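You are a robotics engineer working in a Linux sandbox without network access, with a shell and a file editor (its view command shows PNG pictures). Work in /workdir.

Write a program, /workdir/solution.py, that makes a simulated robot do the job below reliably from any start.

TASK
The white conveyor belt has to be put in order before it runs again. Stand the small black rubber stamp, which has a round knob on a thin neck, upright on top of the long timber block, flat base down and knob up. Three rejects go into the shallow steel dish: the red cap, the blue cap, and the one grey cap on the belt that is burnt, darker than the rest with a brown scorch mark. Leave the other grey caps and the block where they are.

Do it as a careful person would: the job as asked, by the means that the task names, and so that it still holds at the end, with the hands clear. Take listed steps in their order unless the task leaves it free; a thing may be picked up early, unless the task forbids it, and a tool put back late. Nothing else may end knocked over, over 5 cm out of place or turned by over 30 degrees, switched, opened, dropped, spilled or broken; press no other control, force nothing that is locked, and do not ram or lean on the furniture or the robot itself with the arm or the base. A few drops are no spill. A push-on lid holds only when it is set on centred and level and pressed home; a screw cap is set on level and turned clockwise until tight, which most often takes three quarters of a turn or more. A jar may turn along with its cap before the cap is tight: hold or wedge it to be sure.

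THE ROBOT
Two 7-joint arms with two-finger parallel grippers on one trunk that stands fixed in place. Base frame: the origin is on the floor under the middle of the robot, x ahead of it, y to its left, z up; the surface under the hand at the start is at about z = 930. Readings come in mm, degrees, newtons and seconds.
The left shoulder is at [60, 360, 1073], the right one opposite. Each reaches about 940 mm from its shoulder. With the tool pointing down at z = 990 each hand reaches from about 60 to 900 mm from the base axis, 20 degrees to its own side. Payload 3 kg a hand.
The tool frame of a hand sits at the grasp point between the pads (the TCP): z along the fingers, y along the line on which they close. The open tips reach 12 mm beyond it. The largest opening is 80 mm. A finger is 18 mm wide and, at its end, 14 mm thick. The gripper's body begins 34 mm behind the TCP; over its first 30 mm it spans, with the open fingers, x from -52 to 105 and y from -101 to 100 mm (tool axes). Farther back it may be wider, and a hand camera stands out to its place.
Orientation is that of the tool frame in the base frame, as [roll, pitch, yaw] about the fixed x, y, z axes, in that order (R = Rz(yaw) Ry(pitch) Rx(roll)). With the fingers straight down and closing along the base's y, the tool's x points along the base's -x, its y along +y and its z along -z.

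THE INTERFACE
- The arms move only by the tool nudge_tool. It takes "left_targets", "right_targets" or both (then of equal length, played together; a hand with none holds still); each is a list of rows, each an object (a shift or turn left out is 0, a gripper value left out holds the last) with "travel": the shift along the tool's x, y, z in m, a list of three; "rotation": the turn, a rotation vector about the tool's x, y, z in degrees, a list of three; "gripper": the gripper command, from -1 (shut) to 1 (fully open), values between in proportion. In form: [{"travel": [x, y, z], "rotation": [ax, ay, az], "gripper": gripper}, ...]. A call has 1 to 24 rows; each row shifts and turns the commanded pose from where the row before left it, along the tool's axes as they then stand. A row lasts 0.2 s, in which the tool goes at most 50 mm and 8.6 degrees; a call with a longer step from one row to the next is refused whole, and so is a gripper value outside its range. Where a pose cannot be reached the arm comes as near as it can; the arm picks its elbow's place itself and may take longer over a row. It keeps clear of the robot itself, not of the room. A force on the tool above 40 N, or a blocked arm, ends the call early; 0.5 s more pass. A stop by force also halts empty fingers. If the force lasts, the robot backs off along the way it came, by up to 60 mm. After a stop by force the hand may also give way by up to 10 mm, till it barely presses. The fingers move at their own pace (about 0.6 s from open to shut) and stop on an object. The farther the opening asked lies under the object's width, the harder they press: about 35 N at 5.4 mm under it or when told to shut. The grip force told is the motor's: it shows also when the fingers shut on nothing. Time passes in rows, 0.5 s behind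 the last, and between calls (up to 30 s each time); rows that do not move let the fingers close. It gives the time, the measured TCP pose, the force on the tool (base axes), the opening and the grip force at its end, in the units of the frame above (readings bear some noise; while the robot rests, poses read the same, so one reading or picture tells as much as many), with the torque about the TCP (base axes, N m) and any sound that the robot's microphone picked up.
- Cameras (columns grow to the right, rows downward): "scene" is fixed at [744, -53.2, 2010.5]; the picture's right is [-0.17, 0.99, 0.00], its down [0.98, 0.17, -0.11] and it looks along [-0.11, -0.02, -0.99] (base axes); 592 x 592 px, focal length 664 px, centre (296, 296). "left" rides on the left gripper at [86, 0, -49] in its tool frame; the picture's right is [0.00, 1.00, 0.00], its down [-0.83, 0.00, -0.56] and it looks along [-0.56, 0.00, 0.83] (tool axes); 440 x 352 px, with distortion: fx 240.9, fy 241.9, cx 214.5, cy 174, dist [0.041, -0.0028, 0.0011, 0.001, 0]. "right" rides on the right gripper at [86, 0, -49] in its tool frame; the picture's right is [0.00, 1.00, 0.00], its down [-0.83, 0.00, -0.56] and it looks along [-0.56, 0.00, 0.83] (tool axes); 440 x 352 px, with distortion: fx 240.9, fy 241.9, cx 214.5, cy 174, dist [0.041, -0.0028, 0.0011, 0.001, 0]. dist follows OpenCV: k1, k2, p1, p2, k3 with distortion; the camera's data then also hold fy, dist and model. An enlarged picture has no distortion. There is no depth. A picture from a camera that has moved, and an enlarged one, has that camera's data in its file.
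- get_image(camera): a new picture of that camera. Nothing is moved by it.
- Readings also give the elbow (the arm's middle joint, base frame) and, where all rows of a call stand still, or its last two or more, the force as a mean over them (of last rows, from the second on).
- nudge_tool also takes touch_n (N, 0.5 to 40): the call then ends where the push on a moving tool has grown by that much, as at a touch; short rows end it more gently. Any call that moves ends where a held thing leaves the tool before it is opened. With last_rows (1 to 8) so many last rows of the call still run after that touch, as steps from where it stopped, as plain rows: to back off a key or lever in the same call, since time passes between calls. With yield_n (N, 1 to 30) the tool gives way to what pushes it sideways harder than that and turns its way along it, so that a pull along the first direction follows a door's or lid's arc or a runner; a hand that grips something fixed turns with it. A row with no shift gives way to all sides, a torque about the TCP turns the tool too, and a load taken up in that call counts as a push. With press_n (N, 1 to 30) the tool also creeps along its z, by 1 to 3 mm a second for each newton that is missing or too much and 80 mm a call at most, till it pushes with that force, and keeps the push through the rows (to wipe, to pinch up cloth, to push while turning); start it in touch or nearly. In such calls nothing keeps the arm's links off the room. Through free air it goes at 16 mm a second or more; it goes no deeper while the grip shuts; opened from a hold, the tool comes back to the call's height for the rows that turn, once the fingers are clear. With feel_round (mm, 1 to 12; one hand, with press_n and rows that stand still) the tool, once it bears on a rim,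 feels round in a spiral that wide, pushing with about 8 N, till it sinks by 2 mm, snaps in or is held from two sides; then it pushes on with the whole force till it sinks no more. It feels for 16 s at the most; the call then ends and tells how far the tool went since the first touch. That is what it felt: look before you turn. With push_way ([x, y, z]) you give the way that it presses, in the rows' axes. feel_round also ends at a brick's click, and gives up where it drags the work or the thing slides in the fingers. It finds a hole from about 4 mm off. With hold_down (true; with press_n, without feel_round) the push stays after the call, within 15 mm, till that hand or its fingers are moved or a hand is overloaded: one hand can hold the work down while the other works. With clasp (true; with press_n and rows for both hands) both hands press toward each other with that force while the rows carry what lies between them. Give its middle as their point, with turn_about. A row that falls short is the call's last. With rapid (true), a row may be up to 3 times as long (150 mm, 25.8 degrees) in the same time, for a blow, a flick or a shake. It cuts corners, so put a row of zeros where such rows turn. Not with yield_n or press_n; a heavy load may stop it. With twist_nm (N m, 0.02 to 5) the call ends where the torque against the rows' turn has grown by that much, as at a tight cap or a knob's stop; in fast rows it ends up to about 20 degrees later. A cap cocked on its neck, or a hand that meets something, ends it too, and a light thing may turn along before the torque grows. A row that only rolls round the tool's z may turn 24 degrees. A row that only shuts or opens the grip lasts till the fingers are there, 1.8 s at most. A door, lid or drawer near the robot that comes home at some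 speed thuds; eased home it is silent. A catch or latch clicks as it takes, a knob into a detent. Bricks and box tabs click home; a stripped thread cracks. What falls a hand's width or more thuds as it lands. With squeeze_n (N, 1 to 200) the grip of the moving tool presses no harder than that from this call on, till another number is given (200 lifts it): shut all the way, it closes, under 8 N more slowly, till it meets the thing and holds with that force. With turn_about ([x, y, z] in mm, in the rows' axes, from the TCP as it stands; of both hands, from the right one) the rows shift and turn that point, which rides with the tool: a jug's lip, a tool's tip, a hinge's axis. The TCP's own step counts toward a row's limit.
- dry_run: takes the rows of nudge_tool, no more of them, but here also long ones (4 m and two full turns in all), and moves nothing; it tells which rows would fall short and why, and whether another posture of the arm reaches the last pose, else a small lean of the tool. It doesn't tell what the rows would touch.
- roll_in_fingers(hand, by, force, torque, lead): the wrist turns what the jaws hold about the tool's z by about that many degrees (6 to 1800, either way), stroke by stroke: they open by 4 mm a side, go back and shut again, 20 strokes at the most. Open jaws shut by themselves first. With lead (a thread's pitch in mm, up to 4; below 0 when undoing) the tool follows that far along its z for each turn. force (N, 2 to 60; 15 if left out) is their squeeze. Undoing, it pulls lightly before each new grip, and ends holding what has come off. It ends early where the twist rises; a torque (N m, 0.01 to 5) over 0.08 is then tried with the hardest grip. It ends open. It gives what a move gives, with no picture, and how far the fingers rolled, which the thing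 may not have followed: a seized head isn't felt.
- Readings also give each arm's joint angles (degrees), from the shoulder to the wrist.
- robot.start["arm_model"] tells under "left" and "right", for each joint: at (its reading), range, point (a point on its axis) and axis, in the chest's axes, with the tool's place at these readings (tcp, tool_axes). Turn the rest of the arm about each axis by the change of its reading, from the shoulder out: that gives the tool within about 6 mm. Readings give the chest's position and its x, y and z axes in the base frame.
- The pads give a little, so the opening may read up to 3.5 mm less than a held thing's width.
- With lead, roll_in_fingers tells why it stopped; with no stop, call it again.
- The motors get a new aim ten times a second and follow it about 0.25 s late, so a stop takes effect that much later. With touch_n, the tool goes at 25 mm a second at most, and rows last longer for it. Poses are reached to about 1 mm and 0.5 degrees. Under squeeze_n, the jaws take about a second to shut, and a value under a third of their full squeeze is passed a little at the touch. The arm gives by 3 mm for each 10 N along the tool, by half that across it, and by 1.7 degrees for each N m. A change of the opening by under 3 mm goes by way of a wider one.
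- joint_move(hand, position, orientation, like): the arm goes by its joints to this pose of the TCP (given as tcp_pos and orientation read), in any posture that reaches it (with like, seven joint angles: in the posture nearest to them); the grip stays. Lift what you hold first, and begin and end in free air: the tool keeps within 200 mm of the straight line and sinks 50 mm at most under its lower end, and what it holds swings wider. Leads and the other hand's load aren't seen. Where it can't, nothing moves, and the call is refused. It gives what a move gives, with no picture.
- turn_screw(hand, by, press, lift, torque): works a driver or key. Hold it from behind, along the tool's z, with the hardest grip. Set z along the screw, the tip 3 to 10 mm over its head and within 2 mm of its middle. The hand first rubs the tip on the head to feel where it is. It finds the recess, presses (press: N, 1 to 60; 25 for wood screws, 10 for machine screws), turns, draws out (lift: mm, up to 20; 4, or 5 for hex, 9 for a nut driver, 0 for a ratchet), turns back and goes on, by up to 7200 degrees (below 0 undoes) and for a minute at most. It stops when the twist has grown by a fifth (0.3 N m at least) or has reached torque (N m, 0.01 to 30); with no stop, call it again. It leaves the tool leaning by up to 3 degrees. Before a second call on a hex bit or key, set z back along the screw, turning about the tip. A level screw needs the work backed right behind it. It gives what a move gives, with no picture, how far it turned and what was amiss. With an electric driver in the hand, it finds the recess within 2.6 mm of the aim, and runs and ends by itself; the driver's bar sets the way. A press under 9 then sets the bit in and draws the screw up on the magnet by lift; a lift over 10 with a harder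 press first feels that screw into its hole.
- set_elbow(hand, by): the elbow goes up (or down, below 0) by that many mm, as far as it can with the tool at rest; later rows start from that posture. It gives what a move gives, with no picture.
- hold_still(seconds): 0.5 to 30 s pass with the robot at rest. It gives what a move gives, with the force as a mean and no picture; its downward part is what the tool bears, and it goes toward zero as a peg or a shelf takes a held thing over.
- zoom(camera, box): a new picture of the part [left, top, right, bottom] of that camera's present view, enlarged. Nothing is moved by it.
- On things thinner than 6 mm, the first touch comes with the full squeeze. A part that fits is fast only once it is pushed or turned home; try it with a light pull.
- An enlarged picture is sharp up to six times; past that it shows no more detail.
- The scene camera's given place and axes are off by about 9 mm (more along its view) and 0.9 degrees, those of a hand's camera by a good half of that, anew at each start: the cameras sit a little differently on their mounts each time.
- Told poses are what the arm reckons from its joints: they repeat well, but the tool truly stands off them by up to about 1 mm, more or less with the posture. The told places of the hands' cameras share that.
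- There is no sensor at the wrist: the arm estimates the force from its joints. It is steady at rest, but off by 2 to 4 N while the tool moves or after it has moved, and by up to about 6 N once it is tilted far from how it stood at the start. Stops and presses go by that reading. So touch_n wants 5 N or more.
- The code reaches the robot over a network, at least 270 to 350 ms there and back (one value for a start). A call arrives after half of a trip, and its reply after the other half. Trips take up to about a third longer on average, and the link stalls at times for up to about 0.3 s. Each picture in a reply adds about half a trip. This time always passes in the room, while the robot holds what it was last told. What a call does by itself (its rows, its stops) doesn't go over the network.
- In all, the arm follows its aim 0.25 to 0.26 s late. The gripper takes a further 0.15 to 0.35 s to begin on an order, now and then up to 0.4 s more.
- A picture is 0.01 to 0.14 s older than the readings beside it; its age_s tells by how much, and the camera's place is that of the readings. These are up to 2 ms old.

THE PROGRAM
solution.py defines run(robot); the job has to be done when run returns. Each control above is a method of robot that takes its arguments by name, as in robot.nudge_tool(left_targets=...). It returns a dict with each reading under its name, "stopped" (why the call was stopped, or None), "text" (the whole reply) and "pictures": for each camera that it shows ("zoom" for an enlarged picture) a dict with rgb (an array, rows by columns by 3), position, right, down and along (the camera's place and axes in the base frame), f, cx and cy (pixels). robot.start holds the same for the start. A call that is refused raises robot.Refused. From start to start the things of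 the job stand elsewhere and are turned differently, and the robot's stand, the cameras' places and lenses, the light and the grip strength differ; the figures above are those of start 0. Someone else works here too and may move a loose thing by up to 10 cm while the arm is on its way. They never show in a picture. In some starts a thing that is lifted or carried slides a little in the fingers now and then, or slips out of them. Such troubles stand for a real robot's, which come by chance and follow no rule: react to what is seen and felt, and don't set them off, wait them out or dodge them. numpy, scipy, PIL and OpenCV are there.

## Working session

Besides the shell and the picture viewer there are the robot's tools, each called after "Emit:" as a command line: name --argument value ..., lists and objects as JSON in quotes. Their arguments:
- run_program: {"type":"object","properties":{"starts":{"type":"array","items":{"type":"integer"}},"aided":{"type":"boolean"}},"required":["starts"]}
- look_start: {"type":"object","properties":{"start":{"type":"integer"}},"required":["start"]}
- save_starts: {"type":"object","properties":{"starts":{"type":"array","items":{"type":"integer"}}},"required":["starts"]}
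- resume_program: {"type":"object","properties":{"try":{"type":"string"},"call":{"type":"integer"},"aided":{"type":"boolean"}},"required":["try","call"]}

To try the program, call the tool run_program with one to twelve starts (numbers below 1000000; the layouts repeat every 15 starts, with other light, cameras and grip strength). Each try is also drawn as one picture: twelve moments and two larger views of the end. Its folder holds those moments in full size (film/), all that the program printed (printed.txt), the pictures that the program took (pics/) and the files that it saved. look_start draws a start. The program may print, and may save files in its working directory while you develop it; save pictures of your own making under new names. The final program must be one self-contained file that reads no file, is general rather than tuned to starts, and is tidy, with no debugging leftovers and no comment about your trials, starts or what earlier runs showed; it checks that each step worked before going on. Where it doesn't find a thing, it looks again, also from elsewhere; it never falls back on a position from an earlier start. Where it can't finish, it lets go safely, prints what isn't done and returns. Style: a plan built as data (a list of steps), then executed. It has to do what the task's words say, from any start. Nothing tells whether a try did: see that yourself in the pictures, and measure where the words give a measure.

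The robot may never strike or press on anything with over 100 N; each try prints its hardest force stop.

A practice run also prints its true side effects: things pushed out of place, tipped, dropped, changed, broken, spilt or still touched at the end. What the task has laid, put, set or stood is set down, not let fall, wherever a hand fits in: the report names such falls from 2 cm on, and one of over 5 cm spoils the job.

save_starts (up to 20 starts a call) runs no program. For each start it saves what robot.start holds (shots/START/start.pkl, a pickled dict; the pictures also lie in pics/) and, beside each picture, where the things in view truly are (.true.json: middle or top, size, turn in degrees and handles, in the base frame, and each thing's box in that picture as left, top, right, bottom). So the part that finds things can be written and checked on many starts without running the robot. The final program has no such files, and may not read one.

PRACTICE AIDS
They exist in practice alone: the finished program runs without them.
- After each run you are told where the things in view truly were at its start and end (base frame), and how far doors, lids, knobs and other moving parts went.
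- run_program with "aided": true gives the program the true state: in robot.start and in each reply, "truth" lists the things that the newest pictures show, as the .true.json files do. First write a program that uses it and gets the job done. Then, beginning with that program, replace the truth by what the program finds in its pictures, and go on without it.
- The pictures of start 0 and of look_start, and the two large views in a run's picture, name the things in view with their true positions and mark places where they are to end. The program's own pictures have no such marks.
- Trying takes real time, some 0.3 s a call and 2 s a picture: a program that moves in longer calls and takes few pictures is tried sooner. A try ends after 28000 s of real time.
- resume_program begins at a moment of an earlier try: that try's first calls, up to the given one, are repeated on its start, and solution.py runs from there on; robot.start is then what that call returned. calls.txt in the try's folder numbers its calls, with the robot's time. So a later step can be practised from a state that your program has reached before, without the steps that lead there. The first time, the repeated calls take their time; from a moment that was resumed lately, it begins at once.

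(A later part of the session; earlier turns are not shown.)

```bash
cd /workdir/dev; cat p5_plan.py p6_rake.py
```

```text
from p4_rig import *


# ---------------------------------------------------------------- planning

HOVER, LIFT, FLOOR_GAP, PAD_END, PINCH_DEPTH = 70.0, 30.0, 2.5, 12.0, 4.0
OPENINGS = {"stamp": 42.0, "cap": 54.0, "dish": 30.0}
RELEASE_OPENINGS = {"stamp": 44.0, "cap": 48.0, "dish": 24.0}
RELAY_COST = 3.0
SAFE_LEVEL, SWING = BELT_Z + 230, 50.0
STAMP_ROOM = ((-110, -25, BLOCK_SIZE[2]), (110, 25, BLOCK_SIZE[2] + 80))
HANDY_SPOT = np.array([570.0, 0.0, BELT_Z])
CAMERA_PLACE, CAMERA_SLANT = np.array([86.0, 0.0, -49.0]), 34.2


def lack(value, least, plenty):
    """A cost: none from plenty on, 1 at least, and endless under that."""
    return np.where(value < least, np.inf, (np.maximum(plenty - value, 0) / (plenty - least)) ** 2)


def hand_pose(place, heading, lean):
    """A hand that points down and leans toward the heading, which is also the way that its camera looks."""
    return shift(place) @ turn(Z, heading) @ turn(Y, -np.asarray(lean, float)) @ turn(Y, 180)


def backed(poses, distance=HOVER):
    return poses @ shift(-distance * Z)


def lifted(poses, height=LIFT):
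    return shift(height * Z) @ poses


def wall_pinch(around, side, slant):
    """Tool poses, in the dish's frame, that pinch its wall; the slant is a lean along the rim."""
    wall = shift([DISH_RADIUS - 1, 0, DISH_HEIGHT]) @ turn(Y, DISH_FLARE) @ shift(-PINCH_DEPTH * Z) @ DOWN
    return turn(Z, around) @ wall @ turn(Z, np.where(np.asarray(side) < 0, -90, 90)) @ turn(Y, slant)


def skin_balls(shape):
    return balls(np.vstack(SHAPES[shape]))


@dataclass
class Move:
    """How one hand takes a thing, and in what pose it leaves it at the goal."""
    hand: str
    goal: str
    grasp: np.ndarray
    rest: np.ndarray
    cost: float


class Planner:
    def __init__(self, arms, world):
        self.arms, self.world = arms, world
        self.hindered = {hand: [] for hand in arms}

    def strain(self, hand, poses, costs, opening, held=None):
        """Add to the costs how tight each pose is for the hand and the arm; also gives the postures."""
        arm, clearance = self.arms[hand], self.world.clearance
        joints = np.zeros((len(poses), 7))
        slack = np.min([arm.slack(stage) for stage in (poses, backed(poses), lifted(poses))], axis=0)
        costs = costs + 2 * lack(slack, 3, 40)
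        for pose in self.hindered[hand]:
            near = np.linalg.norm(poses[:, :3, 3] - pose[:3, 3], axis=1) < 2 * HOVER
            costs += 4 * near * (np.linalg.norm(rotation_vector(pose[:3, :3].T @ poses[:, :3, :3]), axis=1) < 30)
        fingers = finger_balls(opening)
        tests = (lambda at: 3 * lack(clearance(carry(at, fingers), [held], floor_slack=30), 1.5, 14),
                 lambda at: 3 * lack(clearance(carry(at, HAND_BALLS), [held]), 3, 22),
                 lambda at: lack(clearance(carry(backed(at, HOVER / 2), np.vstack([HAND_BALLS, fingers])), [held]), 3, 10))
        for test in tests:
            alive = np.isfinite(costs)
            if alive.any():
                costs[alive] += test(poses[alive])
        alive = np.isfinite(costs)
        if alive.any():
            joints[alive], more = self.postures(hand, poses[alive])
            costs[alive] += more
        return costs, joints

    def postures(self, hand, poses):
        """The arm's postures for tool poses, and how tight each is for its joints and links."""
        arm = self.arms[hand]
        joints, reached = arm.solve(poses)
        links = arm.link_balls(joints)
        return joints, (np.where(reached, 0, np.inf) + lack(arm.freedom(joints), 6, 30)
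                        + lack(self.world.clearance(links, guard=RAIL_HEIGHT), 0, 30)
                        + lack(self.world.clearance(links[:, 3:]), -20, 30).clip(max=1) * 2)

    def grasps(self, thing):
        """Tool poses that take hold of a thing, their costs, and a label that is the same for like holds."""
        if thing.shape == "stamp":
            spin, lean, flip = grid(np.arange(0, 360, 5), np.arange(-48, 79, 6), [0, 180])
            poses = thing.pose @ shift(KNOB_HEIGHT * Z) @ turn(Z, spin) @ turn(Y, 90 + lean) @ turn(Z, flip)
            costs = 6 * poses[:, 2, 1] ** 2 + lack(-poses[:, 2, 2], 0.15, 0.5) + ((lean - 22) / 50) ** 2
            labels = lean + flip
        elif thing.shape == "dish":
            around, side, slant = grid(np.arange(0, 360, 10), [-1, 1], [-30, -15, 0, 15, 30])
            return thing.pose @ wall_pinch(around, side, slant), (slant / 30) ** 2, around // 30 + 12 * side
        else:
            heading, labels = grid(np.arange(0, 360, 10), np.arange(-42, 43, 7))
            poses, costs = hand_pose(np.tile(thing.place, (len(heading), 1)), heading, labels), (labels / 30) ** 2
        wide = OPENINGS[thing.shape] / 2 + 14
        tips = apply(poses, corners((-9, -wide, PAD_END), (9, wide, PAD_END)))
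        rise = np.maximum(thing.floor + FLOOR_GAP - tips[..., 2].min(axis=1), 0)
        upward = poses[:, 2, :3] * [1, 0, 1]
        offset = upward * (rise / np.maximum((upward ** 2).sum(axis=1), 1e-3))[:, None]
        return poses @ shift(offset), costs + 2 * lack(PAD_END + offset[:, 2], 3, 9), labels

    def holds(self, name):
        """The feasible holds on a thing as (cost, hand, tool pose, posture), the best first."""
        thing = self.world.things[name]
        poses, costs, labels = self.grasps(thing)
        options = []
        for hand in HANDS:
            totals, joints = self.strain(hand, poses, costs, OPENINGS[thing.shape], name)
            bests = {np.where(labels == label, totals, np.inf).argmin() for label in np.unique(labels)}
            options += [(totals[best], hand, poses[best], joints[best]) for best in bests if np.isfinite(totals[best])]
        return sorted(options, key=lambda option: option[0])

    def lies_past_block(self, name):
        """Whether the arm that fetches a thing would pass where the stamp is to stand."""
        for _, hand, grasp, joints in self.holds(name)[:1]:
            arm = np.vstack([self.arms[hand].link_balls(joints[None])[0], carry(grasp, HAND_BALLS)])
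            arm = carry(np.linalg.inv(self.world.things["block"].pose), arm)
            return bool((box_distance(arm[:, :3], *STAMP_ROOM) - arm[:, 3]).min() < 20)
        return False

    def spots_on_block(self):
        """Upright poses along the block's top, and their costs."""
        along, yaw = grid(np.arange(-90, 91, 30), np.arange(0, 360, 10))
        poses = self.world.things["block"].pose @ shift(np.outer(along, X) + BLOCK_SIZE[2] * Z) @ turn(Z, yaw)
        return poses, (along / 80) ** 2 + 1.5 * np.sin(np.radians(yaw)) ** 2

    def spots_in_dish(self, name):
        """Three places side by side, none toward the belt's nearest edge; failing those, any other or on top."""
        world, dish = self.world, self.world.things["dish"].place
        edge = (180, 270, 0, 90)[np.argmin(np.r_[dish[:2] - world.low, world.high - dish[:2]])]
        places = np.vstack([ring(32, 0, 12), ring(20, 0, 6), ring(20, CAP_HEIGHT, 6)])
        places = apply(shift([*dish[:2], DISH_FLOOR]) @ turn(Z, edge + 60), places)
        costs = np.r_[3.0 * (np.arange(12) % 4 > 0), np.full(6, 4.0), np.full(6, 12.0)]
        for other in set(REJECTS) & set(world.things) - {name}:
            costs[:18] += lack(np.linalg.norm((places[:18] - world.things[other].place)[:, :2], axis=1), 2 * CAP_RADIUS, 50)
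        spot, yaw = grid(np.arange(len(places)), np.arange(0, 360, 20))
        return shift(places[spot.astype(int)]) @ turn(Z, yaw), costs[spot.astype(int)]

    def spots_on_belt(self, name):
        """Free places that both hands reach with ease."""
        offsets = np.column_stack(grid(np.arange(-100, 151, 50), np.arange(-200, 201, 50), [0]))
        room = self.world.clearance(balls(HANDY_SPOT + offsets + 20 * Z)[:, None], [name], floor_slack=999)
        costs = (offsets ** 2).sum(axis=1) / 150 ** 2 + 4 * lack(room, 60, 140)
        best, yaw = grid(np.argsort(costs)[:10], np.arange(0, 360, 20))
        return shift(HANDY_SPOT + offsets[best.astype(int)]) @ turn(Z, yaw), costs[best.astype(int)]

    def rests(self, name, goal):
        """Poses in which a thing may be left at the goal, and their costs."""
        if goal == "block":
            return self.spots_on_block()
        if name == "dish":
            return self.world.dish_home @ turn(Z, np.zeros(1)), np.zeros(1)
        thing = self.world.things[name]
        spots, costs = self.spots_in_dish(name) if goal == "dish" else self.spots_on_belt(name)
        return spots @ shift(-thing.place * [1, 1, 0] - thing.floor * Z) @ thing.pose, costs

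    def release(self, name, rests, hand, hold, joints):
        """The best tool pose for letting go in one of the rests, and its cost; hold is the thing's pose in the tool."""
        poses = rests[0] @ np.linalg.inv(hold)
        costs, postures = self.strain(hand, poses, rests[1], RELEASE_OPENINGS[shape_of(name)], name)
        costs += (np.abs(postures - joints).max(axis=1) / 150) ** 2
        return poses[costs.argmin()], costs.min()

    def move(self, name, goal):
        """The best way to bring a thing to the goal in one go, or None."""
        rests, best = self.rests(name, goal), None
        for cost, hand, grasp, joints in self.holds(name):
            if best is None or cost + rests[1].min() < best.cost:
                hold = np.linalg.inv(grasp) @ self.world.things[name].pose
                release, more = self.release(name, rests, hand, hold, joints)
                if cost + more < (np.inf if best is None else best.cost):
                    best = Move(hand, goal, grasp, release @ hold, cost + more)
        return best

    def next_move(self, name, goal):
        """The move to the goal or, where two moves are much the easier, to a handier place on the belt; or None."""
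        direct = self.move(name, goal)
        if goal == "belt" or (direct and direct.cost < RELAY_COST):
            return direct
        relay = self.move(name, "belt")
        if not (direct and relay):
            return direct or relay
        thing = self.world.things[name]
        self.world.things[name] = replace(thing, pose=relay.rest, floor=BELT_Z)
        onward = self.move(name, goal)
        self.world.things[name] = thing
        return relay if onward and relay.cost + onward.cost + RELAY_COST < direct.cost else direct

    def raised(self, hand, pose, rise):
        """The pose lifted by so much, and drawn in as far as the arm's length asks."""
        arm = self.arms[hand]
        if rise <= 0:
            return pose
        inward = unit((arm.shoulder - pose[:3, 3]) * [1, 1, 0])
        options = shift(np.outer(np.arange(0, 400, 5), inward) + rise * Z) @ pose
        return options[np.argmax(arm.slack(options) > min(20, arm.slack(pose)))]

    def aloft(self, hand, pose, spheres):
        """The pose raised till the spheres and the wrist stand above everything on the belt."""
        placed = carry(pose, np.vstack([spheres, WRIST_BALL]))
        return self.raised(hand, pose, SAFE_LEVEL - (placed[:, 2] - placed[:, 3]).min())

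    def route(self, hand, start, goal, spheres, skip):
        """The lowest clear way of straight legs from start to goal, or None."""
        wanted = min(20, self.world.clearance(carry(np.array([start, goal]), spheres), skip).min() - 1)
        for height in np.arange(min(start[2, 3], goal[2, 3]), BELT_Z + 400, 25):
            stops = [start, *(self.raised(hand, end, height - end[2, 3]) for end in (start, goal)), goal]
            legs = [(a, b) for a, b in zip(stops, stops[1:]) if a is not b]
            way = np.concatenate([between(a, b, 15, 6) for a, b in legs])
            if self.world.clearance(carry(way, spheres), skip).min() > wanted:
                return np.array([b for _, b in legs])
        return None

    def flight(self, hand, joints, goal, spheres):
        """Poses and postures, a short swing apart, that lead aloft from a posture to a place over the goal."""
        arm, over = self.arms[hand], self.aloft(hand, goal, spheres)
        last = arm.solve(over[None], arm.solve(goal[None])[0])[0][0]
        way = np.linspace(joints, last, 2 + int(np.abs(last - joints).max() / SWING))[1:]
        poses = np.array([*(self.aloft(hand, pose, spheres) for pose in arm.forward(way)[0][:-1]), over])
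        return poses, arm.solve(poses, way)[0]

    def viewpoints(self, place, distance, hands):
        """Hands and poses from which a hand's camera sees a place, each from another side, the best first."""
        far, slant, heading = grid(distance * np.array([1, 1.3, 1.7]), [10, 25, 40, 55], np.arange(0, 360, 15))
        poses = (hand_pose(np.tile(place, (len(far), 1)), heading, slant - CAMERA_SLANT)
                 @ shift(-CAMERA_PLACE - np.outer(far, turn(Y, -CAMERA_SLANT)[:3, 2])))
        room = self.world.clearance(carry(poses, np.vstack([HAND_BALLS, finger_balls(FULL_OPENING)])))
        costs = (slant / 35) ** 2 + 2 * (far / distance - 1) + lack(room, 30, 60)
        costs[self.world.hidden(place, apply(poses, CAMERA_PLACE[None])[:, 0], 4)] = np.inf
        totals = np.array([self.strain(hand, poses, costs, FULL_OPENING)[0] for hand in hands])
        while np.isfinite(totals.min()):
            hand, best = np.unravel_index(totals.argmin(), totals.shape)
            yield hands[hand], poses[best]
            totals[:, np.cos(np.radians(heading - heading[best])) > 0.4] = np.inf
from p5_plan import *


# ---------------------------------------------------------------- planning to draw in a stamp that no hand reaches
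#
# The empty dish serves as a rake: pinched by its wall and stood on edge, it reaches past the fingers.

STAMP_BALLS = np.array([[-21, 6, 10, 10], [0, 6, 10, 10], [21, 6, 10, 10], [0, 0, 30, 7], [0, 0, 44, 9],
                        [0, 0, KNOB_HEIGHT, KNOB_RADIUS]], float)
STAMP_CENTRE, STAMP_GYRATION = 26.0, 28.0
RUN_UP, EASY_REACH = 6.0, 760.0
MOVABLE = ("stamp", "dish", "red cap", "blue cap")


def planar(points):
    return points[..., 0] + 1j * points[..., 1]


def pushed(stamp, blades, ways, steps=30):
    """The stamp's spheres after each set of blade points has been drawn along its way.

    The stamp slides without momentum, and each push lies halfway between the way and the contact's normal.
    """
    spheres = carry(stamp.pose, STAMP_BALLS)
    centre = np.full(len(ways), planar(apply(stamp.pose, STAMP_CENTRE * Z[None])[0]))
    discs, each = np.tile(planar(spheres), (len(ways), 1)), np.arange(len(ways))
    radii, step = spheres[:, 3] - 2, planar(ways) / steps
    squared_rise = (blades[:, None, :, 2] - spheres[:, 2, None]) ** 2
    reach = np.sqrt(np.maximum(radii[:, None] ** 2 - squared_rise, 0))
    blades = planar(blades)
    for _ in range(steps):
        blades = blades + step[:, None]
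        offsets = discs[:, :, None] - blades[:, None]
        depths = (reach - np.abs(offsets)).reshape(len(ways), len(spheres) * blades.shape[1])
        deepest = depths.argmax(axis=1)
        normal = offsets.reshape(depths.shape)[each, deepest]
        push = np.maximum(depths[each, deepest], 0) * (normal / np.abs(normal) + step / np.abs(step)) / 2
        lever = blades[each, deepest % blades.shape[1]] - centre
        spin = (lever.conj() * push).imag / (STAMP_GYRATION ** 2 + np.abs(lever) ** 2)
        moved = centre + push - 1j * spin * lever
        discs, centre = moved[:, None] + (discs - centre[:, None]) * np.exp(1j * spin)[:, None], moved
    return np.stack(np.broadcast_arrays(discs.real, discs.imag, spheres[:, 2], spheres[:, 3]), axis=-1)


@dataclass
class Stroke:
    """One straight sweep of the dish over the belt, and the move that fetches the dish for it."""
    fetch: Move
    start: np.ndarray
    way: np.ndarray
    cost: float


class RakePlanner(Planner):
    def __init__(self, arms, world):
        super().__init__(arms, world)
        self.chance = np.random.default_rng(0)

    def remoteness(self, spheres):
        """How far a stamp, given by its spheres, lies from an easy grasp."""
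        middle, knob = spheres[..., :3].mean(axis=-2), spheres[..., -1, :3]
        far = np.min([np.abs(planar(middle - arm.shoulder)) for arm in self.arms.values()], axis=0)
        return np.maximum(far - EASY_REACH, 0) + np.maximum(90 - self.world.things["block"].distance(knob), 0) / 2

    def swung_up(self, hand, poses, height):
        """Poses raised by turning the whole arm about its shoulder, which keeps them as much in reach."""
        shoulder = self.arms[hand].shoulder
        away = self.world.things["stamp"].place - shoulder
        swing = turn(np.cross(away, Z), np.degrees(height / np.linalg.norm(away)))
        return shift(shoulder) @ swing @ shift(-shoulder) @ poses

    def placed(self, heading, length, yaw, tilt, aside, height):
        """Poses of the dish close over the belt and just behind the stamp, and the ways that it is to go."""
        spheres = carry(self.world.things["stamp"].pose, STAMP_BALLS)
        frames = shift([*spheres[1, :2], 0]) @ turn(Z, heading)
        dishes = shift(np.outer(aside, Y)) @ turn(Z, yaw) @ turn(Y, tilt) @ shift(-DISH_HEIGHT / 2 * Z)
        points = apply(dishes, SHAPES["dish"][0])
        rise = BELT_Z + height - points[..., 2].min(axis=1)
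        offsets = apply(np.linalg.inv(frames) @ shift(-np.outer(rise, Z)), spheres[:, :3])[:, :, None] - points[:, None]
        room = (spheres[:, 3, None] + RUN_UP) ** 2 - offsets[..., 1] ** 2 - offsets[..., 2] ** 2
        ahead = np.where(room > 0, offsets[..., 0] - np.sqrt(np.abs(room)), 0).min(axis=(1, 2))
        return frames @ shift(np.outer(ahead, X) + np.outer(rise, Z)) @ dishes, length[:, None] * frames[:, :3, 0]

    def pinch_costs(self, hand, side, slant):
        """Tool poses all round the dish that pinch it in one manner, and how tight each is to take and to put back."""
        dish, pinches = self.world.things["dish"].pose, wall_pinch(np.arange(0, 360, 5), side, slant)
        costs = np.zeros(len(pinches))
        for place in (dish, self.world.dish_home):
            costs = self.strain(hand, place @ pinches, costs, OPENINGS["dish"], "dish")[0]
        return dish @ pinches, costs

    def rate_strokes(self, hand, dishes, ways, pinches, costs, bounds):
        """Add to the costs what each sweep leaves to do and how tight it is; also tells which are sound.

        A sweep is rated no further once its cost is past its bound.
        """
        world, arm, stamp = self.world, self.arms[hand], self.world.things["stamp"]
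        body = np.vstack([HAND_BALLS[::3], finger_balls(3)[::6]])
        rim, before = skin_balls("dish"), self.remoteness(carry(stamp.pose, STAMP_BALLS))
        stages = np.array([self.swung_up(hand, dishes, 40)] + [shift(part * ways) @ dishes for part in (0, 0.3, 0.6, 1)])
        tools = stages @ pinches
        sound, some = np.ones(len(dishes), bool), np.ones(len(dishes), bool)

        def need(values, least, plenty):
            costs[some] += lack(np.maximum(values, least), least, plenty) + 0.7 * np.maximum(least - values, 0)
            sound[some] &= values > least - 1
            return costs < bounds

        need(-apply(dishes, rim[:, :3])[..., 2].min(axis=1), -BELT_Z - 17, -BELT_Z - 6)
        some = need(arm.slack(tools).min(axis=0), 1, 25)
        some = need(world.clearance(carry(stages[:, some], rim), MOVABLE, 99).min(axis=0), 3, 10)
        some = need(world.clearance(carry(tools[:, some], body), MOVABLE).min(axis=0), 4, 16)
        points = apply(dishes[some], rim[:, :3])
        blades = np.take_along_axis(points, np.argsort(points[..., 2:], axis=1)[:, :36], axis=1)
        after = pushed(stamp, blades, ways[some])
        left = self.remoteness(after)
        costs[some] += left / 20
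        need(before - left, 12, 20)
        some = need(world.clearance(after, set(MOVABLE) - {"dish"}, 99), 2, 15)
        for stage in (1, -1):
            some = need(-self.postures(hand, tools[stage, some])[1].clip(max=10), -3, 0)
        return costs, sound

    def stroke(self, hand):
        """The best sweep that a search finds for a hand, or None.

        The search breeds from the best sweeps so far, in separate families for each way that the dish faces.
        A sweep is told by its heading and length, the dish's yaw, tilt, offset and height, and the pinch.
        """
        inward = bearing(self.arms[hand].shoulder - self.world.things["stamp"].place)
        low, high = np.transpose([(inward - 110, inward + 110), (50, 240), (0, 359), (0, 135), (-80, 80), (5, 17),
                                  (60, 300), (-1, 1), (-45, 45)])
        slants = np.arange(-45, 46, 15)
        fetching = [[min(self.pinch_costs(hand, side, slant)[1].min(), 40) for slant in slants] for side in (-1, 1)]

        def family(numbers):
            return (numbers[:, 2] // 60).astype(int) + 6 * (numbers[:, 7] > 0) + 12 * (numbers[:, 0] > inward)

        best, costs, bounds, found = np.empty((0, len(low))), np.empty(0), np.full(24, 60.0), None
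        for spread in [None] * 10 + list(np.geomspace(0.2, 0.005, 40)):
            if spread is None:
                numbers = self.chance.uniform(low, high, (1500, len(low)))
            elif len(best):
                numbers = np.repeat(best, 1200 // len(best), axis=0)
                numbers += spread * (high - low) * self.chance.laplace(0, 0.4, numbers.shape)
            else:
                break
            numbers = numbers.clip(low, high)
            (dishes, ways), pinches = self.placed(*numbers.T[:6]), wall_pinch(*numbers.T[6:])
            fetch = np.where(numbers[:, 7] < 0, *(np.interp(numbers[:, 8], slants, row) for row in fetching))
            more, sound = self.rate_strokes(hand, dishes, ways, pinches, fetch / 4, bounds[family(numbers)])
            kept = more < bounds[family(numbers)]
            at = np.where(kept & sound, more, np.inf).argmin()
            if kept[at] and sound[at] and (found is None or more[at] < found.cost):
                grasps, tightness = self.pinch_costs(hand, *numbers[at, 7:])
                if np.isfinite(tightness.min()):
                    move = Move(hand, "belt", grasps[tightness.argmin()], self.world.dish_home, tightness.min())
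                    found = Stroke(move, dishes[at] @ pinches[at], ways[at], more[at])
            best, costs = np.vstack([best, numbers[kept]]), np.r_[costs, more[kept]]
            for kind in np.unique(family(best)):
                bounds[kind] = min(np.sort(costs[family(best) == kind])[:4][-1], costs.min() + 100 * (spread or 1) + 3)
            kept = costs <= bounds[family(best)]
            best, costs = best[kept], costs[kept]
        return found
```

```bash
cd /workdir/dev; cat p7_job.py; cat hook.py rtest.py resume.py replay.py study.py ed.py py
```

```text
from p6_rake import *


# ---------------------------------------------------------------- doing the job

PARK = ((330, 540, 1320), 0, 0)
LOOKOUTS = (((660, 20, 1210), 60, -8), ((560, 130, 1270), -10, -10), ((700, 190, 1250), -90, -10),
            ((800, 90, 1250), -175, -30), ((520, 420, 1230), 170, -20))
WIDTHS = {"stamp": (22.0, 35.0), "cap": (15.0, 44.0), "dish": (1.2, 12.0)}
SEATING = {"stamp": 5.0, "cap": 5.0, "dish": 9.0}
LAST_LOOK = {"stamp": HOVER, "cap": HOVER, "dish": 2 * HOVER}
LANDMARKS = ("block", "stamp", "red cap", "blue cap")
LEAST_SCORCH = 20.0
ATTEMPTS, PATIENCE = 20, 10


def mirrored(hand, place, heading, lean):
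    side = 1.0 if hand == "left" else -1.0
    return hand_pose(np.multiply(place, [1, side, 1]), side * heading, lean)


def unmoved(before, now, slack):
    """Whether two sightings of a thing agree within so many mm and degrees; a block's two ends are alike."""
    ends = (0, 180) if before.shape == "block" else (0,)
    return before.rest == now.rest and any(max(gap(before.pose @ turn(Z, end), now.pose)) < slack for end in ends)


@dataclass
class Load:
    """What a hand holds: its name, its pose in the tool's frame, and the fingers' opening on it."""
    hand: str
    name: str
    hold: np.ndarray
    width: float


class Worker:
    def __init__(self, robot):
        self.rig, self.world = Rig(robot), World()
        self.planner = RakePlanner(self.rig.arms, self.world)
        self.load = None
        self.mislaid = set()
        self.dish_borrowed = False

    # ---- getting about

    def carried(self, hand):
        return self.load.name if self.load and self.load.hand == hand else None

    def bulk(self, hand):
        """Spheres, in the tool's frame, that cover a hand and what it holds."""
        load = [carry(self.load.hold, skin_balls(shape_of(self.load.name)))] if self.carried(hand) else []
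        return np.vstack([HAND_BALLS, finger_balls(self.rig.opening(hand)), *load])

    def travel(self, hand, goal, onward=()):
        """Bring the hand to the goal: low and straight for a short way or a level carry, else aloft by the joints."""
        rig, name = self.rig, self.carried(hand)
        self.park(HANDS[1 - HANDS.index(hand)])
        start = rig.pose(hand)
        distance, angle = gap(start, goal)
        if (distance < 160 and angle < 50) or (name and max(start[2, 2], goal[2, 2]) < -0.65):
            route = self.planner.route(hand, start, goal, self.bulk(hand), [name])
            if route is not None and rig.reaches(hand, np.array([*route, *onward])):
                for stop in route:
                    rig.glide(hand, stop, CARRY_PACE if name else FREE_PACE)
                return
        self.fly(hand, goal)

    def fly(self, hand, goal):
        rig, bulk = self.rig, self.bulk(hand)
        pace = CARRY_PACE if self.carried(hand) else FREE_PACE
        rig.glide(hand, self.planner.aloft(hand, rig.pose(hand), bulk), pace)
        poses, postures = self.planner.flight(hand, rig.joints(hand), goal, bulk)
        for pose, joints in zip(poses, postures):
            if not rig.swing(hand, pose, joints):
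                rig.glide(hand, pose, pace)
        rig.glide(hand, poses[-1], pace)
        rig.glide(hand, goal, pace)

    def park(self, hand):
        if gap(self.rig.pose(hand), mirrored(hand, *PARK))[0] > 20:
            self.fly(hand, mirrored(hand, *PARK))

    def stow(self):
        for hand in HANDS:
            self.park(hand)

    # ---- looking

    def views_from(self, posts):
        """A picture from each of the hands' posts that can be got to."""
        for hand, pose in posts:
            try:
                self.travel(hand, pose)
            except Hindrance as hindrance:
                print(f"A view is left out, as {hindrance}")
            else:
                yield self.rig.look(hand)

    def overviews(self):
        """Pictures of the whole belt: from the scene camera, then from each free hand at its lookouts."""
        self.stow()
        yield self.rig.look("scene")
        yield from self.views_from((hand, mirrored(hand, *lookout)) for hand, lookout in product(HANDS, LOOKOUTS)
                                   if not self.carried(hand))

    def close_ups(self, place, distance=230.0):
        """Pictures of one place, each from another side."""
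        hands = [hand for hand in HANDS if not self.carried(hand)]
        return self.views_from(self.planner.viewpoints(place, distance, hands))

    def survey(self):
        """Find the things and the belt's edges, and learn how the cameras sit."""
        world, sightings = self.world, []
        views = list(self.overviews())
        for name in LANDMARKS:
            found = [(view, thing) for view in views for thing in view.find(name, world)[:1]]
            if found:
                best = max((thing for _, thing in found),
                           key=lambda one: one.quality + sum(two.quality for _, two in found if apart(one, two) < 20))
                world.things[name] = best
                sightings += [(view, name, thing) for view, thing in found
                              if apart(thing, best) < (70 if view.camera == "scene" else 30)]
        if "block" not in world.things:
            raise DeadEnd("the block is not seen")
        self.rig.mounts, poses = calibrate(sightings, world.things, self.rig.mounts)
        for name, pose in poses.items():
            world.things[name].pose = pose
        for view in views:
            view.set_mount(self.rig.mounts[view.camera])
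            view.mask_robot()
        dishes = [dish for view in views for dish in view.find_dish(world)]
        if dishes:
            self.note_dish(max(dishes, key=lambda dish: dish.quality))
        world.low, world.high = belt_edges(views, world)
        world.greys = grey_caps(views, world)

    def pick_out_burnt_cap(self):
        """Look closely at the grey caps, the darkest first, till one shows the scorch mark."""
        world = self.world
        self.stow()
        scene = self.rig.look("scene")
        doubtful = list(world.greys)
        for cap in world.greys:
            if any(cap is other for other in doubtful) and scene.sees(cap.place + ring(25, 0, 8), world).all():
                close = self.rig.enlarge(scene, cap.place, 170)
                doubtful = [other for other in doubtful if not close.sees(other.place + ring(25, 0, 8), world).all()]
                if self.spot("burnt cap", close):
                    return
        for cap in doubtful + world.greys:
            view = next(self.close_ups(cap.place), None)
            if view and self.spot("burnt cap", self.rig.enlarge(view, cap.place, 120)):
                return
        raise DeadEnd("no grey cap shows a scorch mark")

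    def burnt_caps(self, view):
        """What may be the burnt cap in a picture: a scorched cap, or once that was seen, a grey one in its place."""
        world, last = self.world, self.world.things.get("burnt cap")
        caps = [cap for cap in view.find("grey cap", world) if not world.in_dish(cap.place)]
        found = sorted((cap for cap in caps if view.scorch(cap) > LEAST_SCORCH), key=view.scorch, reverse=True)
        if last:
            found += [cap for cap in caps if apart(cap, last) < 20 and all(apart(cap, grey) > 25 for grey in world.greys)]
            if world.in_dish(last.place) or "burnt cap" in self.mislaid:
                found += view.find_grey_in_dish(world) if "dish" in world.things else []
        return found

    def note_dish(self, dish):
        """Take in a sighting of the dish. Its home, and the caps in it, go along where someone else has moved it."""
        world, last = self.world, self.world.things.get("dish")
        if last and apart(last, dish) < 15 and dish.quality < last.quality - 0.1 and "dish" not in self.mislaid:
            return
        if last is None or (apart(last, dish) > 20 and not self.dish_borrowed):
            world.dish_home = dish.pose
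            for name in self.caps_in_dish():
                world.things[name].pose = shift(dish.place - last.place) @ world.things[name].pose
        world.things["dish"] = dish
        self.dish_borrowed &= max(gap(world.dish_home, dish.pose)) > 20

    def caps_in_dish(self):
        return [name for name in REJECTS if name in self.world.things and self.world.in_dish(self.world.things[name].place)]

    def spot(self, name, view):
        """Take a thing's place from a picture, if the picture shows it."""
        world = self.world
        if name == "dish":
            found = [dish for dish in view.find_dish(world) if dish.quality > 0.35]
        else:
            found = self.burnt_caps(view) if name == "burnt cap" else view.find(name, world)
        if not found:
            return False
        if name == "dish":
            self.note_dish(found[0])
        else:
            world.things[name] = found[0]
        if name == "burnt cap":
            world.greys = [grey for grey in world.greys if apart(grey, found[0]) > 20]
        self.mislaid.discard(name)
        return True

    def search(self, name):
        """Look for a thing where it was last known, then all over the belt."""
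        last = self.world.things.get(name)
        near = islice(self.close_ups(last.place + 10 * Z, 300.0), 2) if last and name != "block" else []
        if not any(self.spot(name, view) for view in chain(near, self.overviews())):
            self.mislaid.add(name)
            raise DeadEnd(f"the {name} is not found")

    def locate(self, *names):
        for name in names:
            if name not in self.world.things or name in self.mislaid:
                self.search(name)

    def stays(self, name, hand, slack):
        """Look at a thing again, from a hand that hovers there if it can, and tell whether it is where it was."""
        before, hover = self.world.things[name], self.rig.pose(hand)
        if name == "block" and not self.rig.look("scene").belies(before):
            return True
        if name == "block" or not self.spot(name, self.rig.look(hand)):
            self.search(name)
            if unmoved(before, self.world.things[name], slack):
                self.travel(hand, hover)
        return unmoved(before, self.world.things[name], slack)

    # ---- handling

    def take(self, name, move):
        """Grip and lift a thing. Tells False, with nothing touched, where it lies otherwise than planned for."""
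        rig, hand, planned = self.rig, move.hand, self.world.things[name]
        rig.grip(hand, OPENINGS[planned.shape])
        self.travel(hand, backed(move.grasp, LAST_LOOK[planned.shape]), [move.grasp])
        if not self.stays(name, hand, 10):
            return False
        hold = np.linalg.inv(move.grasp) @ planned.pose
        grasp = self.world.things[name].pose @ np.linalg.inv(hold)
        self.mislaid.add(name)
        rig.glide(hand, backed(grasp, 30), CARRY_PACE)
        rig.glide(hand, grasp, SLOW_PACE, touch_n=10)
        width = rig.grip(hand, 0)
        least, most = WIDTHS[planned.shape]
        if not least < width < most:
            raise Mishap(f"the fingers shut to {width:.0f} mm on the {name}")
        self.load = Load(hand, name, hold, width)
        self.dish_borrowed |= name == "dish"
        rig.glide(hand, lifted(grasp), SLOW_PACE)
        self.check_hold()
        return True

    def check_hold(self):
        load = self.load
        before, load.width = load.width, self.rig.opening(load.hand)
        if load.width < 1.2:
            self.lose_track()
            raise Mishap(f"the {load.name} has slipped out of the fingers")
        if abs(load.width - before) > 5:
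            raise Mishap(f"the {load.name} has slid in the fingers")

    def lose_track(self):
        load, self.load = self.load, None
        thing, held = self.world.things[load.name], self.rig.pose(load.hand) @ load.hold
        thing.pose = shift((held[:3, 3] - thing.place) * [1, 1, 0]) @ thing.pose
        if load.name == "dish":
            thing.pose = shift(thing.place) @ turn(Z, twist(held))

    def deliver(self, goal):
        """Carry the held thing to the goal, see that the goal has not moved, and set the thing down there."""
        rig, planner, load = self.rig, self.planner, self.load
        for _ in range(3):
            release, cost = planner.release(load.name, planner.rests(load.name, goal), load.hand, load.hold,
                                            rig.joints(load.hand))
            if not np.isfinite(cost):
                break
            self.travel(load.hand, planner.raised(load.hand, release, 90), [lifted(release), release])
            self.check_hold()
            if goal == "belt" or self.stays(goal, load.hand, 6):
                return self.set_down(release, goal)
        raise DeadEnd(f"there is no way to leave the {load.name} at the {goal}")

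    def set_down(self, release, goal):
        """Lower the held thing till it is felt to stand, let go, and draw the hand back."""
        rig, load = self.rig, self.load
        rig.glide(load.hand, lifted(release), CARRY_PACE)
        force = SEATING[shape_of(load.name)]
        rig.feel(load.hand, lifted(release, 8), SLOW_PACE, touch_n=force + 3)
        touched = rig.feel(load.hand, lifted(release, -14), FINE_PACE, touch_n=force)
        self.check_hold()
        if not touched and goal == "block":
            rig.glide(load.hand, lifted(release), SLOW_PACE)
            self.mislaid.add(goal)
            raise Mishap(f"the {load.name} meets no {goal}")
        self.world.things[load.name].pose = release @ load.hold
        self.let_go(load.hand, RELEASE_OPENINGS[shape_of(load.name)])

    def let_go(self, hand, opening):
        self.rig.grip(hand, opening)
        self.load, pose = None, self.rig.pose(hand)
        self.rig.glide(hand, backed(pose, 30), SLOW_PACE)
        self.rig.glide(hand, backed(pose), CARRY_PACE)

    def recover(self):
        """After a mishap: put down what a hand still holds, and draw low hands back."""
        rig = self.rig
        for _ in range(3):
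            with suppress(Mishap):
                if self.load:
                    self.check_hold()
                    self.deliver("belt")
        if self.load:
            pose = rig.pose(self.load.hand)
            rig.feel(self.load.hand, lifted(pose, BELT_Z - pose[2, 3]), SLOW_PACE, touch_n=6)
            self.lose_track()
        for hand in HANDS:
            if rig.pose(hand)[2, 3] < SAFE_LEVEL - 20:
                with suppress(Mishap):
                    self.let_go(hand, min(rig.opening(hand) + 20, FULL_OPENING))

    def carry_out(self, name, move):
        """Make a move and see where the thing ends. Tells False where the thing had been moved beforehand."""
        if not self.take(name, move):
            return False
        self.deliver(move.goal)
        if not self.spot(name, self.rig.look(move.hand)):
            self.search(name)
        return True

    def make_way(self, name):
        """Bring a cap forward while there is no stamp on the block for the arm to sweep off."""
        self.locate("block", name)
        move = self.planner.lies_past_block(name) and self.planner.move(name, "belt")
        return not move or self.carry_out(name, move)

    def arrived(self, name, goal):
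        thing = self.world.things[name]
        if goal == "dish":
            return bool(self.world.in_dish(thing.place))
        return thing.rest == "standing" and thing.floor == BLOCK_TOP

    def bring(self, name, goal):
        """One try at bringing a thing to its goal, or nearer to it; tells whether it is seen to be there."""
        self.locate(goal, name)
        if not self.arrived(name, goal):
            move = self.planner.next_move(name, goal)
            if move:
                self.carry_out(name, move)
            elif name == "stamp":
                self.rake()
            else:
                raise DeadEnd(f"no hand can take hold of the {name}")
        return self.arrived(name, goal)

    # ---- raking

    def rake(self):
        """Sweep the stamp nearer with the empty dish, and put the dish back."""
        world, planner = self.world, self.planner
        self.locate("dish")
        if self.caps_in_dish():
            raise DeadEnd("the stamp lies out of reach, and the dish is no longer free to serve as a rake")
        hands = sorted(HANDS, key=lambda hand: np.linalg.norm(world.things["stamp"].place - planner.arms[hand].shoulder))
        stroke = next(filter(None, map(planner.stroke, hands)), None)
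        if stroke is None:
            raise DeadEnd("the stamp lies out of reach, even for the dish as a rake")
        if self.take("dish", stroke.fetch):
            self.mislaid.add("stamp")
            self.sweep(stroke)
            self.deliver("belt")
            self.stow()
            scene = self.rig.look("scene")
            for name in MOVABLE:
                self.spot(name, scene)

    def sweep(self, stroke):
        """Dip the dish in behind the stamp, draw it along, and lift it out; a firm touch ends the dip or the draw."""
        rig, planner, hand, stamp = self.rig, self.planner, stroke.fetch.hand, self.world.things["stamp"]
        self.fly(hand, planner.swung_up(hand, stroke.start, 120))
        self.check_hold()
        rig.glide(hand, planner.swung_up(hand, stroke.start, 40), CARRY_PACE)
        rig.feel(hand, stroke.start, SLOW_PACE, touch_n=12)
        dipped = rig.pose(hand)
        if gap(dipped, stroke.start)[0] < 15:
            rig.feel(hand, shift(stroke.way) @ stroke.start, SLOW_PACE, touch_n=25)
            stamp.pose = shift((rig.pose(hand) - dipped)[:3, 3] * [1, 1, 0]) @ stamp.pose
            rig.glide(hand, shift(-8 * unit(stroke.way)) @ rig.pose(hand), SLOW_PACE)
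        rig.glide(hand, planner.swung_up(hand, rig.pose(hand), 120), CARRY_PACE)
        self.check_hold()

    def return_dish(self):
        """One try at putting the dish back, if it has served as a rake; tells whether it is seen to be in its place."""
        self.locate("dish")
        if self.dish_borrowed:
            move = self.planner.move("dish", "belt")
            if move is None:
                raise DeadEnd("no hand can take hold of the dish")
            self.carry_out("dish", move)
        return not self.dish_borrowed

    def review(self):
        """Look at all four things again, so that any that is out of place is fetched once more."""
        self.stow()
        scene = self.rig.look("scene")
        for name in ("dish", "stamp", *REJECTS):
            thing = self.world.things.get(name)
            seen = thing is not None and scene.sees(thing.place[None]).all()
            if not (seen and self.spot(name, self.rig.enlarge(scene, thing.place, 240))):
                self.mislaid.add(name)


@dataclass
class Step:
    what: str
    action: object
    arguments: tuple = ()


TIDYING = [
    Step("stand the stamp on the block", Worker.bring, ("stamp", "block")),
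    Step("leave the dish in its place", Worker.return_dish),
    *(Step(f"put the {name} into the dish", Worker.bring, (name, "dish")) for name in REJECTS),
]
PLAN = [
    Step("survey the belt", Worker.survey),
    Step("pick out the burnt cap", Worker.pick_out_burnt_cap),
    *(Step(f"have the {name} on the near side of the block", Worker.make_way, (name,)) for name in REJECTS),
    *TIDYING,
    Step("look the work over", Worker.review),
    *TIDYING,
    Step("draw the hands clear", Worker.stow),
]


def execute(worker, step):
    """Try a step till it works, and tell whether it did. A step that has more to do tells False."""
    patience = PATIENCE
    for _ in range(ATTEMPTS):
        try:
            if step.action(worker, *step.arguments) in (True, None):
                return True
        except Exception as trouble:
            print(f"Trying to {step.what}: {trouble}")
            if isinstance(trouble, Hindrance):
                worker.planner.hindered[trouble.hand].append(trouble.pose)
            worker.recover()
            patience -= getattr(trouble, "weight", DeadEnd.weight)
            if patience <= 0:
                break
    return False


def run(robot):
    worker = Worker(robot)
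    done = {step.what: execute(worker, step) for step in PLAN}
    undone = [what for what, worked in done.items() if not worked]
    print("Not done: " + "; ".join(undone) if undone else "All done.")
import pickle, time as _time, traceback as _tb, builtins as _b
_run = run
_W = [None]
def log(*a):
    open('log.txt', 'a').write('%s: %s\n' % (_W[0] and _W[0].rig.robot.n, ' '.join(map(str, a))))
def print(*a):
    s = ' '.join(map(str, a)); log(s); _b.print(s[:170])
    import sys
    e = sys.exc_info()[1]
    if e is not None and not isinstance(e, Mishap): log(_tb.format_exc())
class _Spy:
    def __init__(self, robot): self.r = robot; self.start = robot.start; self.Refused = robot.Refused; self.n = 0; self.truth = robot.start.get('truth'); self.trace = []
    def __getattr__(self, name):
        def call(**kw):
            try: out = getattr(self.r, name)(**kw)
            except self.r.Refused as e:
                log('   [refused]', name, str(e)[:60]); raise
            self.n += 1
            if out.get('truth') and out.get('pictures'): self.truth = out['truth']
            if name in ('nudge_tool', 'joint_move'):
                self.trace.append((self.n, name, {k: v for k, v in out.items() if k not in ('pictures', 'text', 'truth', 'arm_model')}))
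            return out
        return call
def _wrap(cls, name, after):
    f = getattr(cls, name)
    def g(self, *a, **k):
        t = _time.time(); r = f(self, *a, **k); after(self, r, _time.time() - t, *a); return r
    setattr(cls, name, g)
def _saw(self, v, t, *a):
    c = dict(v.__dict__, rgb=None, colour=v.colour.astype(np.float16), framed=v.framed.astype(np.float16)); W = _W[0].world
    pickle.dump(dict(view=c, n=self.robot.n, things={n: t.__dict__ for n, t in W.things.items()}, greys=[g.__dict__ for g in W.greys], low=W.low, high=W.high, home=W.dish_home, mounts=self.mounts,
                     load=_W[0].load and _W[0].load.__dict__, poses={h: self.pose(h) for h in HANDS}, joints={h: self.joints(h) for h in HANDS}, truth=self.robot.truth), open('view%03d.pkl' % self.robot.n, 'wb'))
_wrap(Rig, 'look', _saw)
def _spotted(self, r, t, name, view):
    th = self.world.things.get(name)
    log('  spot', name, view.camera, '%s %s %.2f%s' % (th.place.round().astype(int), th.rest[:4], th.quality, ' yaw %.0f' % twist(th.pose) if name == 'dish' else '') if r else '-')
_wrap(Worker, 'spot', _spotted)
_wrap(Worker, 'survey', lambda s, r, t: log('survey', s.world.low, s.world.high, {n: th.place[:2].round().astype(int).tolist() for n, th in s.world.things.items()}, len(s.world.greys)))
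_take = Worker.take
def _spy_take(self, name, move):
    log('take', name, move.hand, move.goal, '%.1f' % move.cost); r = _take(self, name, move)
    if r: log('  held', self.load.width)
    return r
Worker.take = _spy_take
_letgo = Worker.let_go
def _spy_letgo(self, hand, opening):
    if self.load: log('  let go', self.load.name, ((self.rig.pose(hand) @ self.load.hold)[:3, 3] - self.world.things[self.load.name].place).round(1), self.rig.opening(hand))
    _letgo(self, hand, opening)
Worker.let_go = _spy_letgo
_wrap(RakePlanner, 'stroke', lambda s, r, t, hand: log('stroke', hand, r and 'way %s cost %.1f slack %.0f' % (r.way[:2].round(), r.cost, s.arms[hand].slack(r.start)), '%.0fs' % t))
_feel = Rig.feel
def _spy_feel(self, hand, goal, pace, **k):
    r = _feel(self, hand, goal, pace, **k)
    if k.get('touch_n', 0) > 10: log('  rake', k, bool(r), np.round(gap(self.pose(hand), goal), 1), self.reading[hand + '_contact_force'])
    return r
Rig.feel = _spy_feel
_init = Worker.__init__
def _spy_init(self, robot): _W[0] = self; _init(self, robot)
Worker.__init__ = _spy_init
def run(robot):
    np.set_printoptions(precision=1, suppress=True, linewidth=200); t0 = _time.time(); spy = _Spy(robot)
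    try: _run(spy)
    finally: pickle.dump(spy.trace, open('trace.pkl', 'wb'))
    log('real %.0f s' % (_time.time() - t0))
from replay import *
from study import start
def after(P,s):
    W=P.world; st=W.things['stamp']; D=s.start@np.linalg.inv(s.fetch.grasp)@W.things['dish'].pose
    pts=apply(D,SHAPES['dish'][0]); pts=pts[np.argsort(pts[:,2])[:36]]
    a=pushed(st,pts[None],s.way[None])[0]; b=carry(st.pose,STAMP_BALLS)
    ang=bearing(a[-1]-a[1])-bearing(b[-1]-b[1])
    return shift(a[1,:3])@turn(Z,ang)@shift(-b[1,:3])@st.pose
for i in map(int,sys.argv[1:]):
    v,W,d=load(sorted(f for f in glob.glob(f'/workdir/runs/019_start{i}/view*.pkl') if int(f[-7:-4])>50)[0]); P=RakePlanner({h:Arm(h,start(i%15)) for h in HANDS},W)
    P.chance=np.random.default_rng(int(time.time()))
    for k in range(6):
        t=time.time(); hand=min(HANDS,key=lambda h:np.linalg.norm(W.things['stamp'].place-P.arms[h].shoulder)); s=P.stroke(hand)
        if s is None: print(i,'none %.0fs'%(time.time()-t)); break
        W.things['stamp'].pose=after(P,s); h=P.holds('stamp')
        print(i,hand,'cost %.1f fetch %.1f slack %.0f'%(s.cost,s.fetch.cost,P.arms[hand].slack(s.start)),'way',s.way,'->',W.things['stamp'].place,'hold',h and (round(float(h[0][0]),1),h[0][1]),'%.0fs'%(time.time()-t),flush=True)
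        if h: break
"""python3 resume.py view.pkl snippet.py : build a solution that restores the world from a view pickle, then runs snippet's go(worker)"""
import sys,pickle,base64,subprocess
d=pickle.load(open(sys.argv[1],'rb')); keep={k:d[k] for k in ('things','greys','low','high','load')}; keep['mounts']=d.get('mounts'); keep['home']=d.get('home')
for t in list(keep['things'].values())+keep['greys']: t['outline']=None
src=open('/workdir/dev/hook.py').read()+'''
import base64
_d=pickle.loads(base64.b64decode(%r))
def run(robot):
    np.set_printoptions(precision=1, suppress=True, linewidth=200)
    w=Worker(_Spy(robot)); W=w.world
    W.things={n:Thing(**t) for n,t in _d['things'].items()}; W.greys=[Thing(**g) for g in _d['greys']]; W.low,W.high=_d['low'],_d['high']
    if _d['mounts']: w.rig.mounts=_d['mounts']
    W.dish_home=_d['home'] if _d['home'] is not None else W.things['dish'].pose
    w.load=_d['load'] and Load(**_d['load'])
    go(w)
''' % base64.b64encode(pickle.dumps(keep)).decode()+open(sys.argv[2]).read()
open('/tmp/_extra.py','w').write(src); subprocess.run(['python3','/workdir/dev/build.py','/tmp/_extra.py'])
import sys; sys.path.insert(0,'/workdir/dev')
import pickle,glob,time
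from p7_job import *
np.set_printoptions(precision=1,suppress=True,linewidth=200)
def load(f):
    d=pickle.load(open(f,'rb')); v=View.__new__(View); v.__dict__.update(d['view']); v.colour=v.colour.astype(np.float32); v.framed=v.framed.astype(np.float32)
    W=World(); W.things={n:Thing(**t) for n,t in d['things'].items()}; W.greys=[Thing(**g) for g in d['greys']]; W.low,W.high=d['low'],d['high']; W.dish_home=d.get('home')
    return v,W,d
def picture(v,things=(),k=1):
    im=np.clip(v.colour[:,:,::-1]*215,0,255).astype(np.uint8).copy(); im[~v.free]=im[~v.free]//2+np.array([0,0,90],np.uint8)
    im=cv2.resize(im,None,fx=k,fy=k,interpolation=cv2.INTER_CUBIC)
    for th in things:
        for part in SHAPES[th.shape]:
            px=(v.project(apply(th.pose,part))+0.5)*k-0.5; cv2.polylines(im,[cv2.convexHull(np.round(np.clip(px,-5e3,5e3)*8).astype(np.int32))],True,(0,200,0),1,shift=3)
    return im
def sheet(ims,fn='/tmp/d.png',cols=4,h=352):
    ims=[cv2.resize(im,(int(im.shape[1]*h/im.shape[0]),h)) for im in ims]; w=max(im.shape[1] for im in ims)
    ims=[np.pad(im,((0,0),(0,w-im.shape[1]),(0,0))) for im in ims]
    while len(ims)%cols: ims.append(ims[0]*0)
    cv2.imwrite(fn,np.vstack([np.hstack(ims[k:k+cols]) for k in range(0,len(ims),cols)]))
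import sys; sys.path.insert(0,'/workdir/dev')
import pickle,json,time
from p1_geometry import *
def start(i): return pickle.load(open(f'/workdir/shots/{i}/start.pkl','rb'))
def truth(i): return json.load(open(f'/workdir/shots/{i}/pics/000_scene.true.json'))['things']
def tcp(r,h):
    T=shift(r[h+'_tcp_pos']); T[:3,:3]=Rotation.from_euler('xyz',r[h+'_orientation'],degrees=True).as_matrix(); return T
if __name__=='__main__':
    s=start(0)
    for h in HANDS:
        a=Arm(h,s); print(a.span,a.wrist_aside,a.wrist_behind)
        for i in (1,2,3):
            r=start(i); T=a.forward(np.array([r[h+'_joint angles']]))[0][0]; print(gap(T,tcp(r,h)))
        rng=np.random.default_rng(0); n=1000
        P=shift(np.c_[rng.uniform(450,950,n),a.side*rng.uniform(-50,450,n),rng.uniform(940,1200,n)])@turn(Z,rng.uniform(-60,60,n))@turn(Y,-rng.uniform(-20,80,n))@DOWN@turn(Z,rng.uniform(0,360,n))
        t=time.time(); q,ok=a.solve(P); sl=a.slack(P); print(time.time()-t, ok[sl>5].mean(), ok[(sl>1)&(sl<10)].mean(), ok[sl<-1].mean())
        bad=(~ok)&(sl>5); print(np.round(q[bad][:8]))
def edit(f,pairs):
    s=open('/workdir/dev/'+f).read()
    for a,b in pairs:
        assert s.count(a)==1,(f,a,s.count(a))
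        s=s.replace(a,b)
    open('/workdir/dev/'+f,'w').write(s)
def span(f,a,b,new):
    s=open('/workdir/dev/'+f).read(); i=s.index(a); j=len(s) if b is None else s.index(b,i)
    open('/workdir/dev/'+f,'w').write(s[:i]+new+s[j:])
#!/bin/bash
PYTHONPATH=/workdir/dev:$PYTHONPATH exec python3 "$@"
```

```bash
cd /workdir/runs; grep -H -E "Trying to|left out" 013_*/log.txt 019_*/log.txt 2>/dev/null | cut -c1-200; echo; grep -H -E "stroke|rake \{" 019_*/log.txt | cut -c1-170; tail -qn1 019_*/log.txt
```

```text
019_start35/log.txt:48: Trying to stand the stamp on the block: the stamp lies out of reach, even for the dish as a rake
019_start43/log.txt:57: Trying to stand the stamp on the block: the fingers shut to 0 mm on the dish
019_start43/log.txt:99: Trying to stand the stamp on the block: the left hand has lost what it held

019_start31/log.txt:48: stroke left way [-155. -142.] cost 10.2 slack 1 41s
019_start31/log.txt:64:   rake {'touch_n': 12} False [1.7 0.1] [3.6, -0.3, 3.7]
019_start31/log.txt:66:   rake {'touch_n': 25} False [1.3 0.2] [1.8, 0.2, -1.5]
019_start31/log.txt:82: stroke left way [-172. -149.] cost 3.1 slack 13 17s
019_start31/log.txt:97:   rake {'touch_n': 12} False [0.3 0.3] [1.6, 0.9, 0.5]
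019_start31/log.txt:99:   rake {'touch_n': 25} False [3.3 0.4] [1.6, -0.4, -1.4]
019_start35/log.txt:48: stroke left way [-77. -95.] cost 11.7 slack 8 51s
019_start35/log.txt:48: stroke right None 48s
019_start35/log.txt:48: stroke left way [ -71. -140.] cost 10.1 slack 16 26s
019_start35/log.txt:65:   rake {'touch_n': 12} False [2.9 0.9] [-0.8, 0.1, 2.5]
019_start35/log.txt:67:   rake {'touch_n': 25} False [1.7 0.4] [-2.3, 3.8, 3.6]
019_start35/log.txt:85: stroke left way [ -79. -149.] cost 8.7 slack 15 22s
019_start35/log.txt:101:   rake {'touch_n': 12} False [0.8 0.3] [0.4, 0.5, -3.5]
019_start35/log.txt:103:   rake {'touch_n': 25} False [2.1 0.7] [1.0, 1.8, 0.1]
019_start40/log.txt:47: stroke left way [ -98. -145.] cost 15.2 slack 1 50s
019_start40/log.txt:66:   rake {'touch_n': 12} False [1.5 0.5] [1.7, 0.3, -2.1]
019_start40/log.txt:68:   rake {'touch_n': 25} False [2.1 0.5] [-0.6, 0.7, -3.2]
019_start40/log.txt:87: stroke left way [ -65. -127.] cost 11.7 slack 8 22s
019_start40/log.txt:105:   rake {'touch_n': 12} False [4.3 1.2] [1.3, -0.8, 4.0]
019_start40/log.txt:107:   rake {'touch_n': 25} False [7.7 1.4] [1.2, 4.9, 4.6]
019_start40/log.txt:126: stroke right way [-203.  -86.] cost 1.5 slack 23 18s
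019_start40/log.txt:143:   rake {'touch_n': 12} False [0.6 0.2] [-2.1, -0.1, -0.3]
019_start40/log.txt:145:   rake {'touch_n': 25} True [80.6  0.1] [-0.1, 0.8, 0.2]
019_start43/log.txt:48: stroke left way [-49. 209.] cost 3.3 slack 26 52s
019_start43/log.txt:63: stroke left way [-41. 214.] cost 3.8 slack 23 24s
019_start43/log.txt:87:   rake {'touch_n': 12} False [5.7 1.4] [0.8, 1.1, 2.8]
019_start43/log.txt:89:   rake {'touch_n': 25} False [2.6 0.7] [0.1, -0.8, -2.1]
152: real 642 s
218: real 996 s
160: real 659 s
139: real 595 s
168: real 725 s
237: real 1093 s
180: real 768 s
138: real 638 s
170: real 715 s
285: real 1156 s
239: real 973 s
181: real 752 s
```

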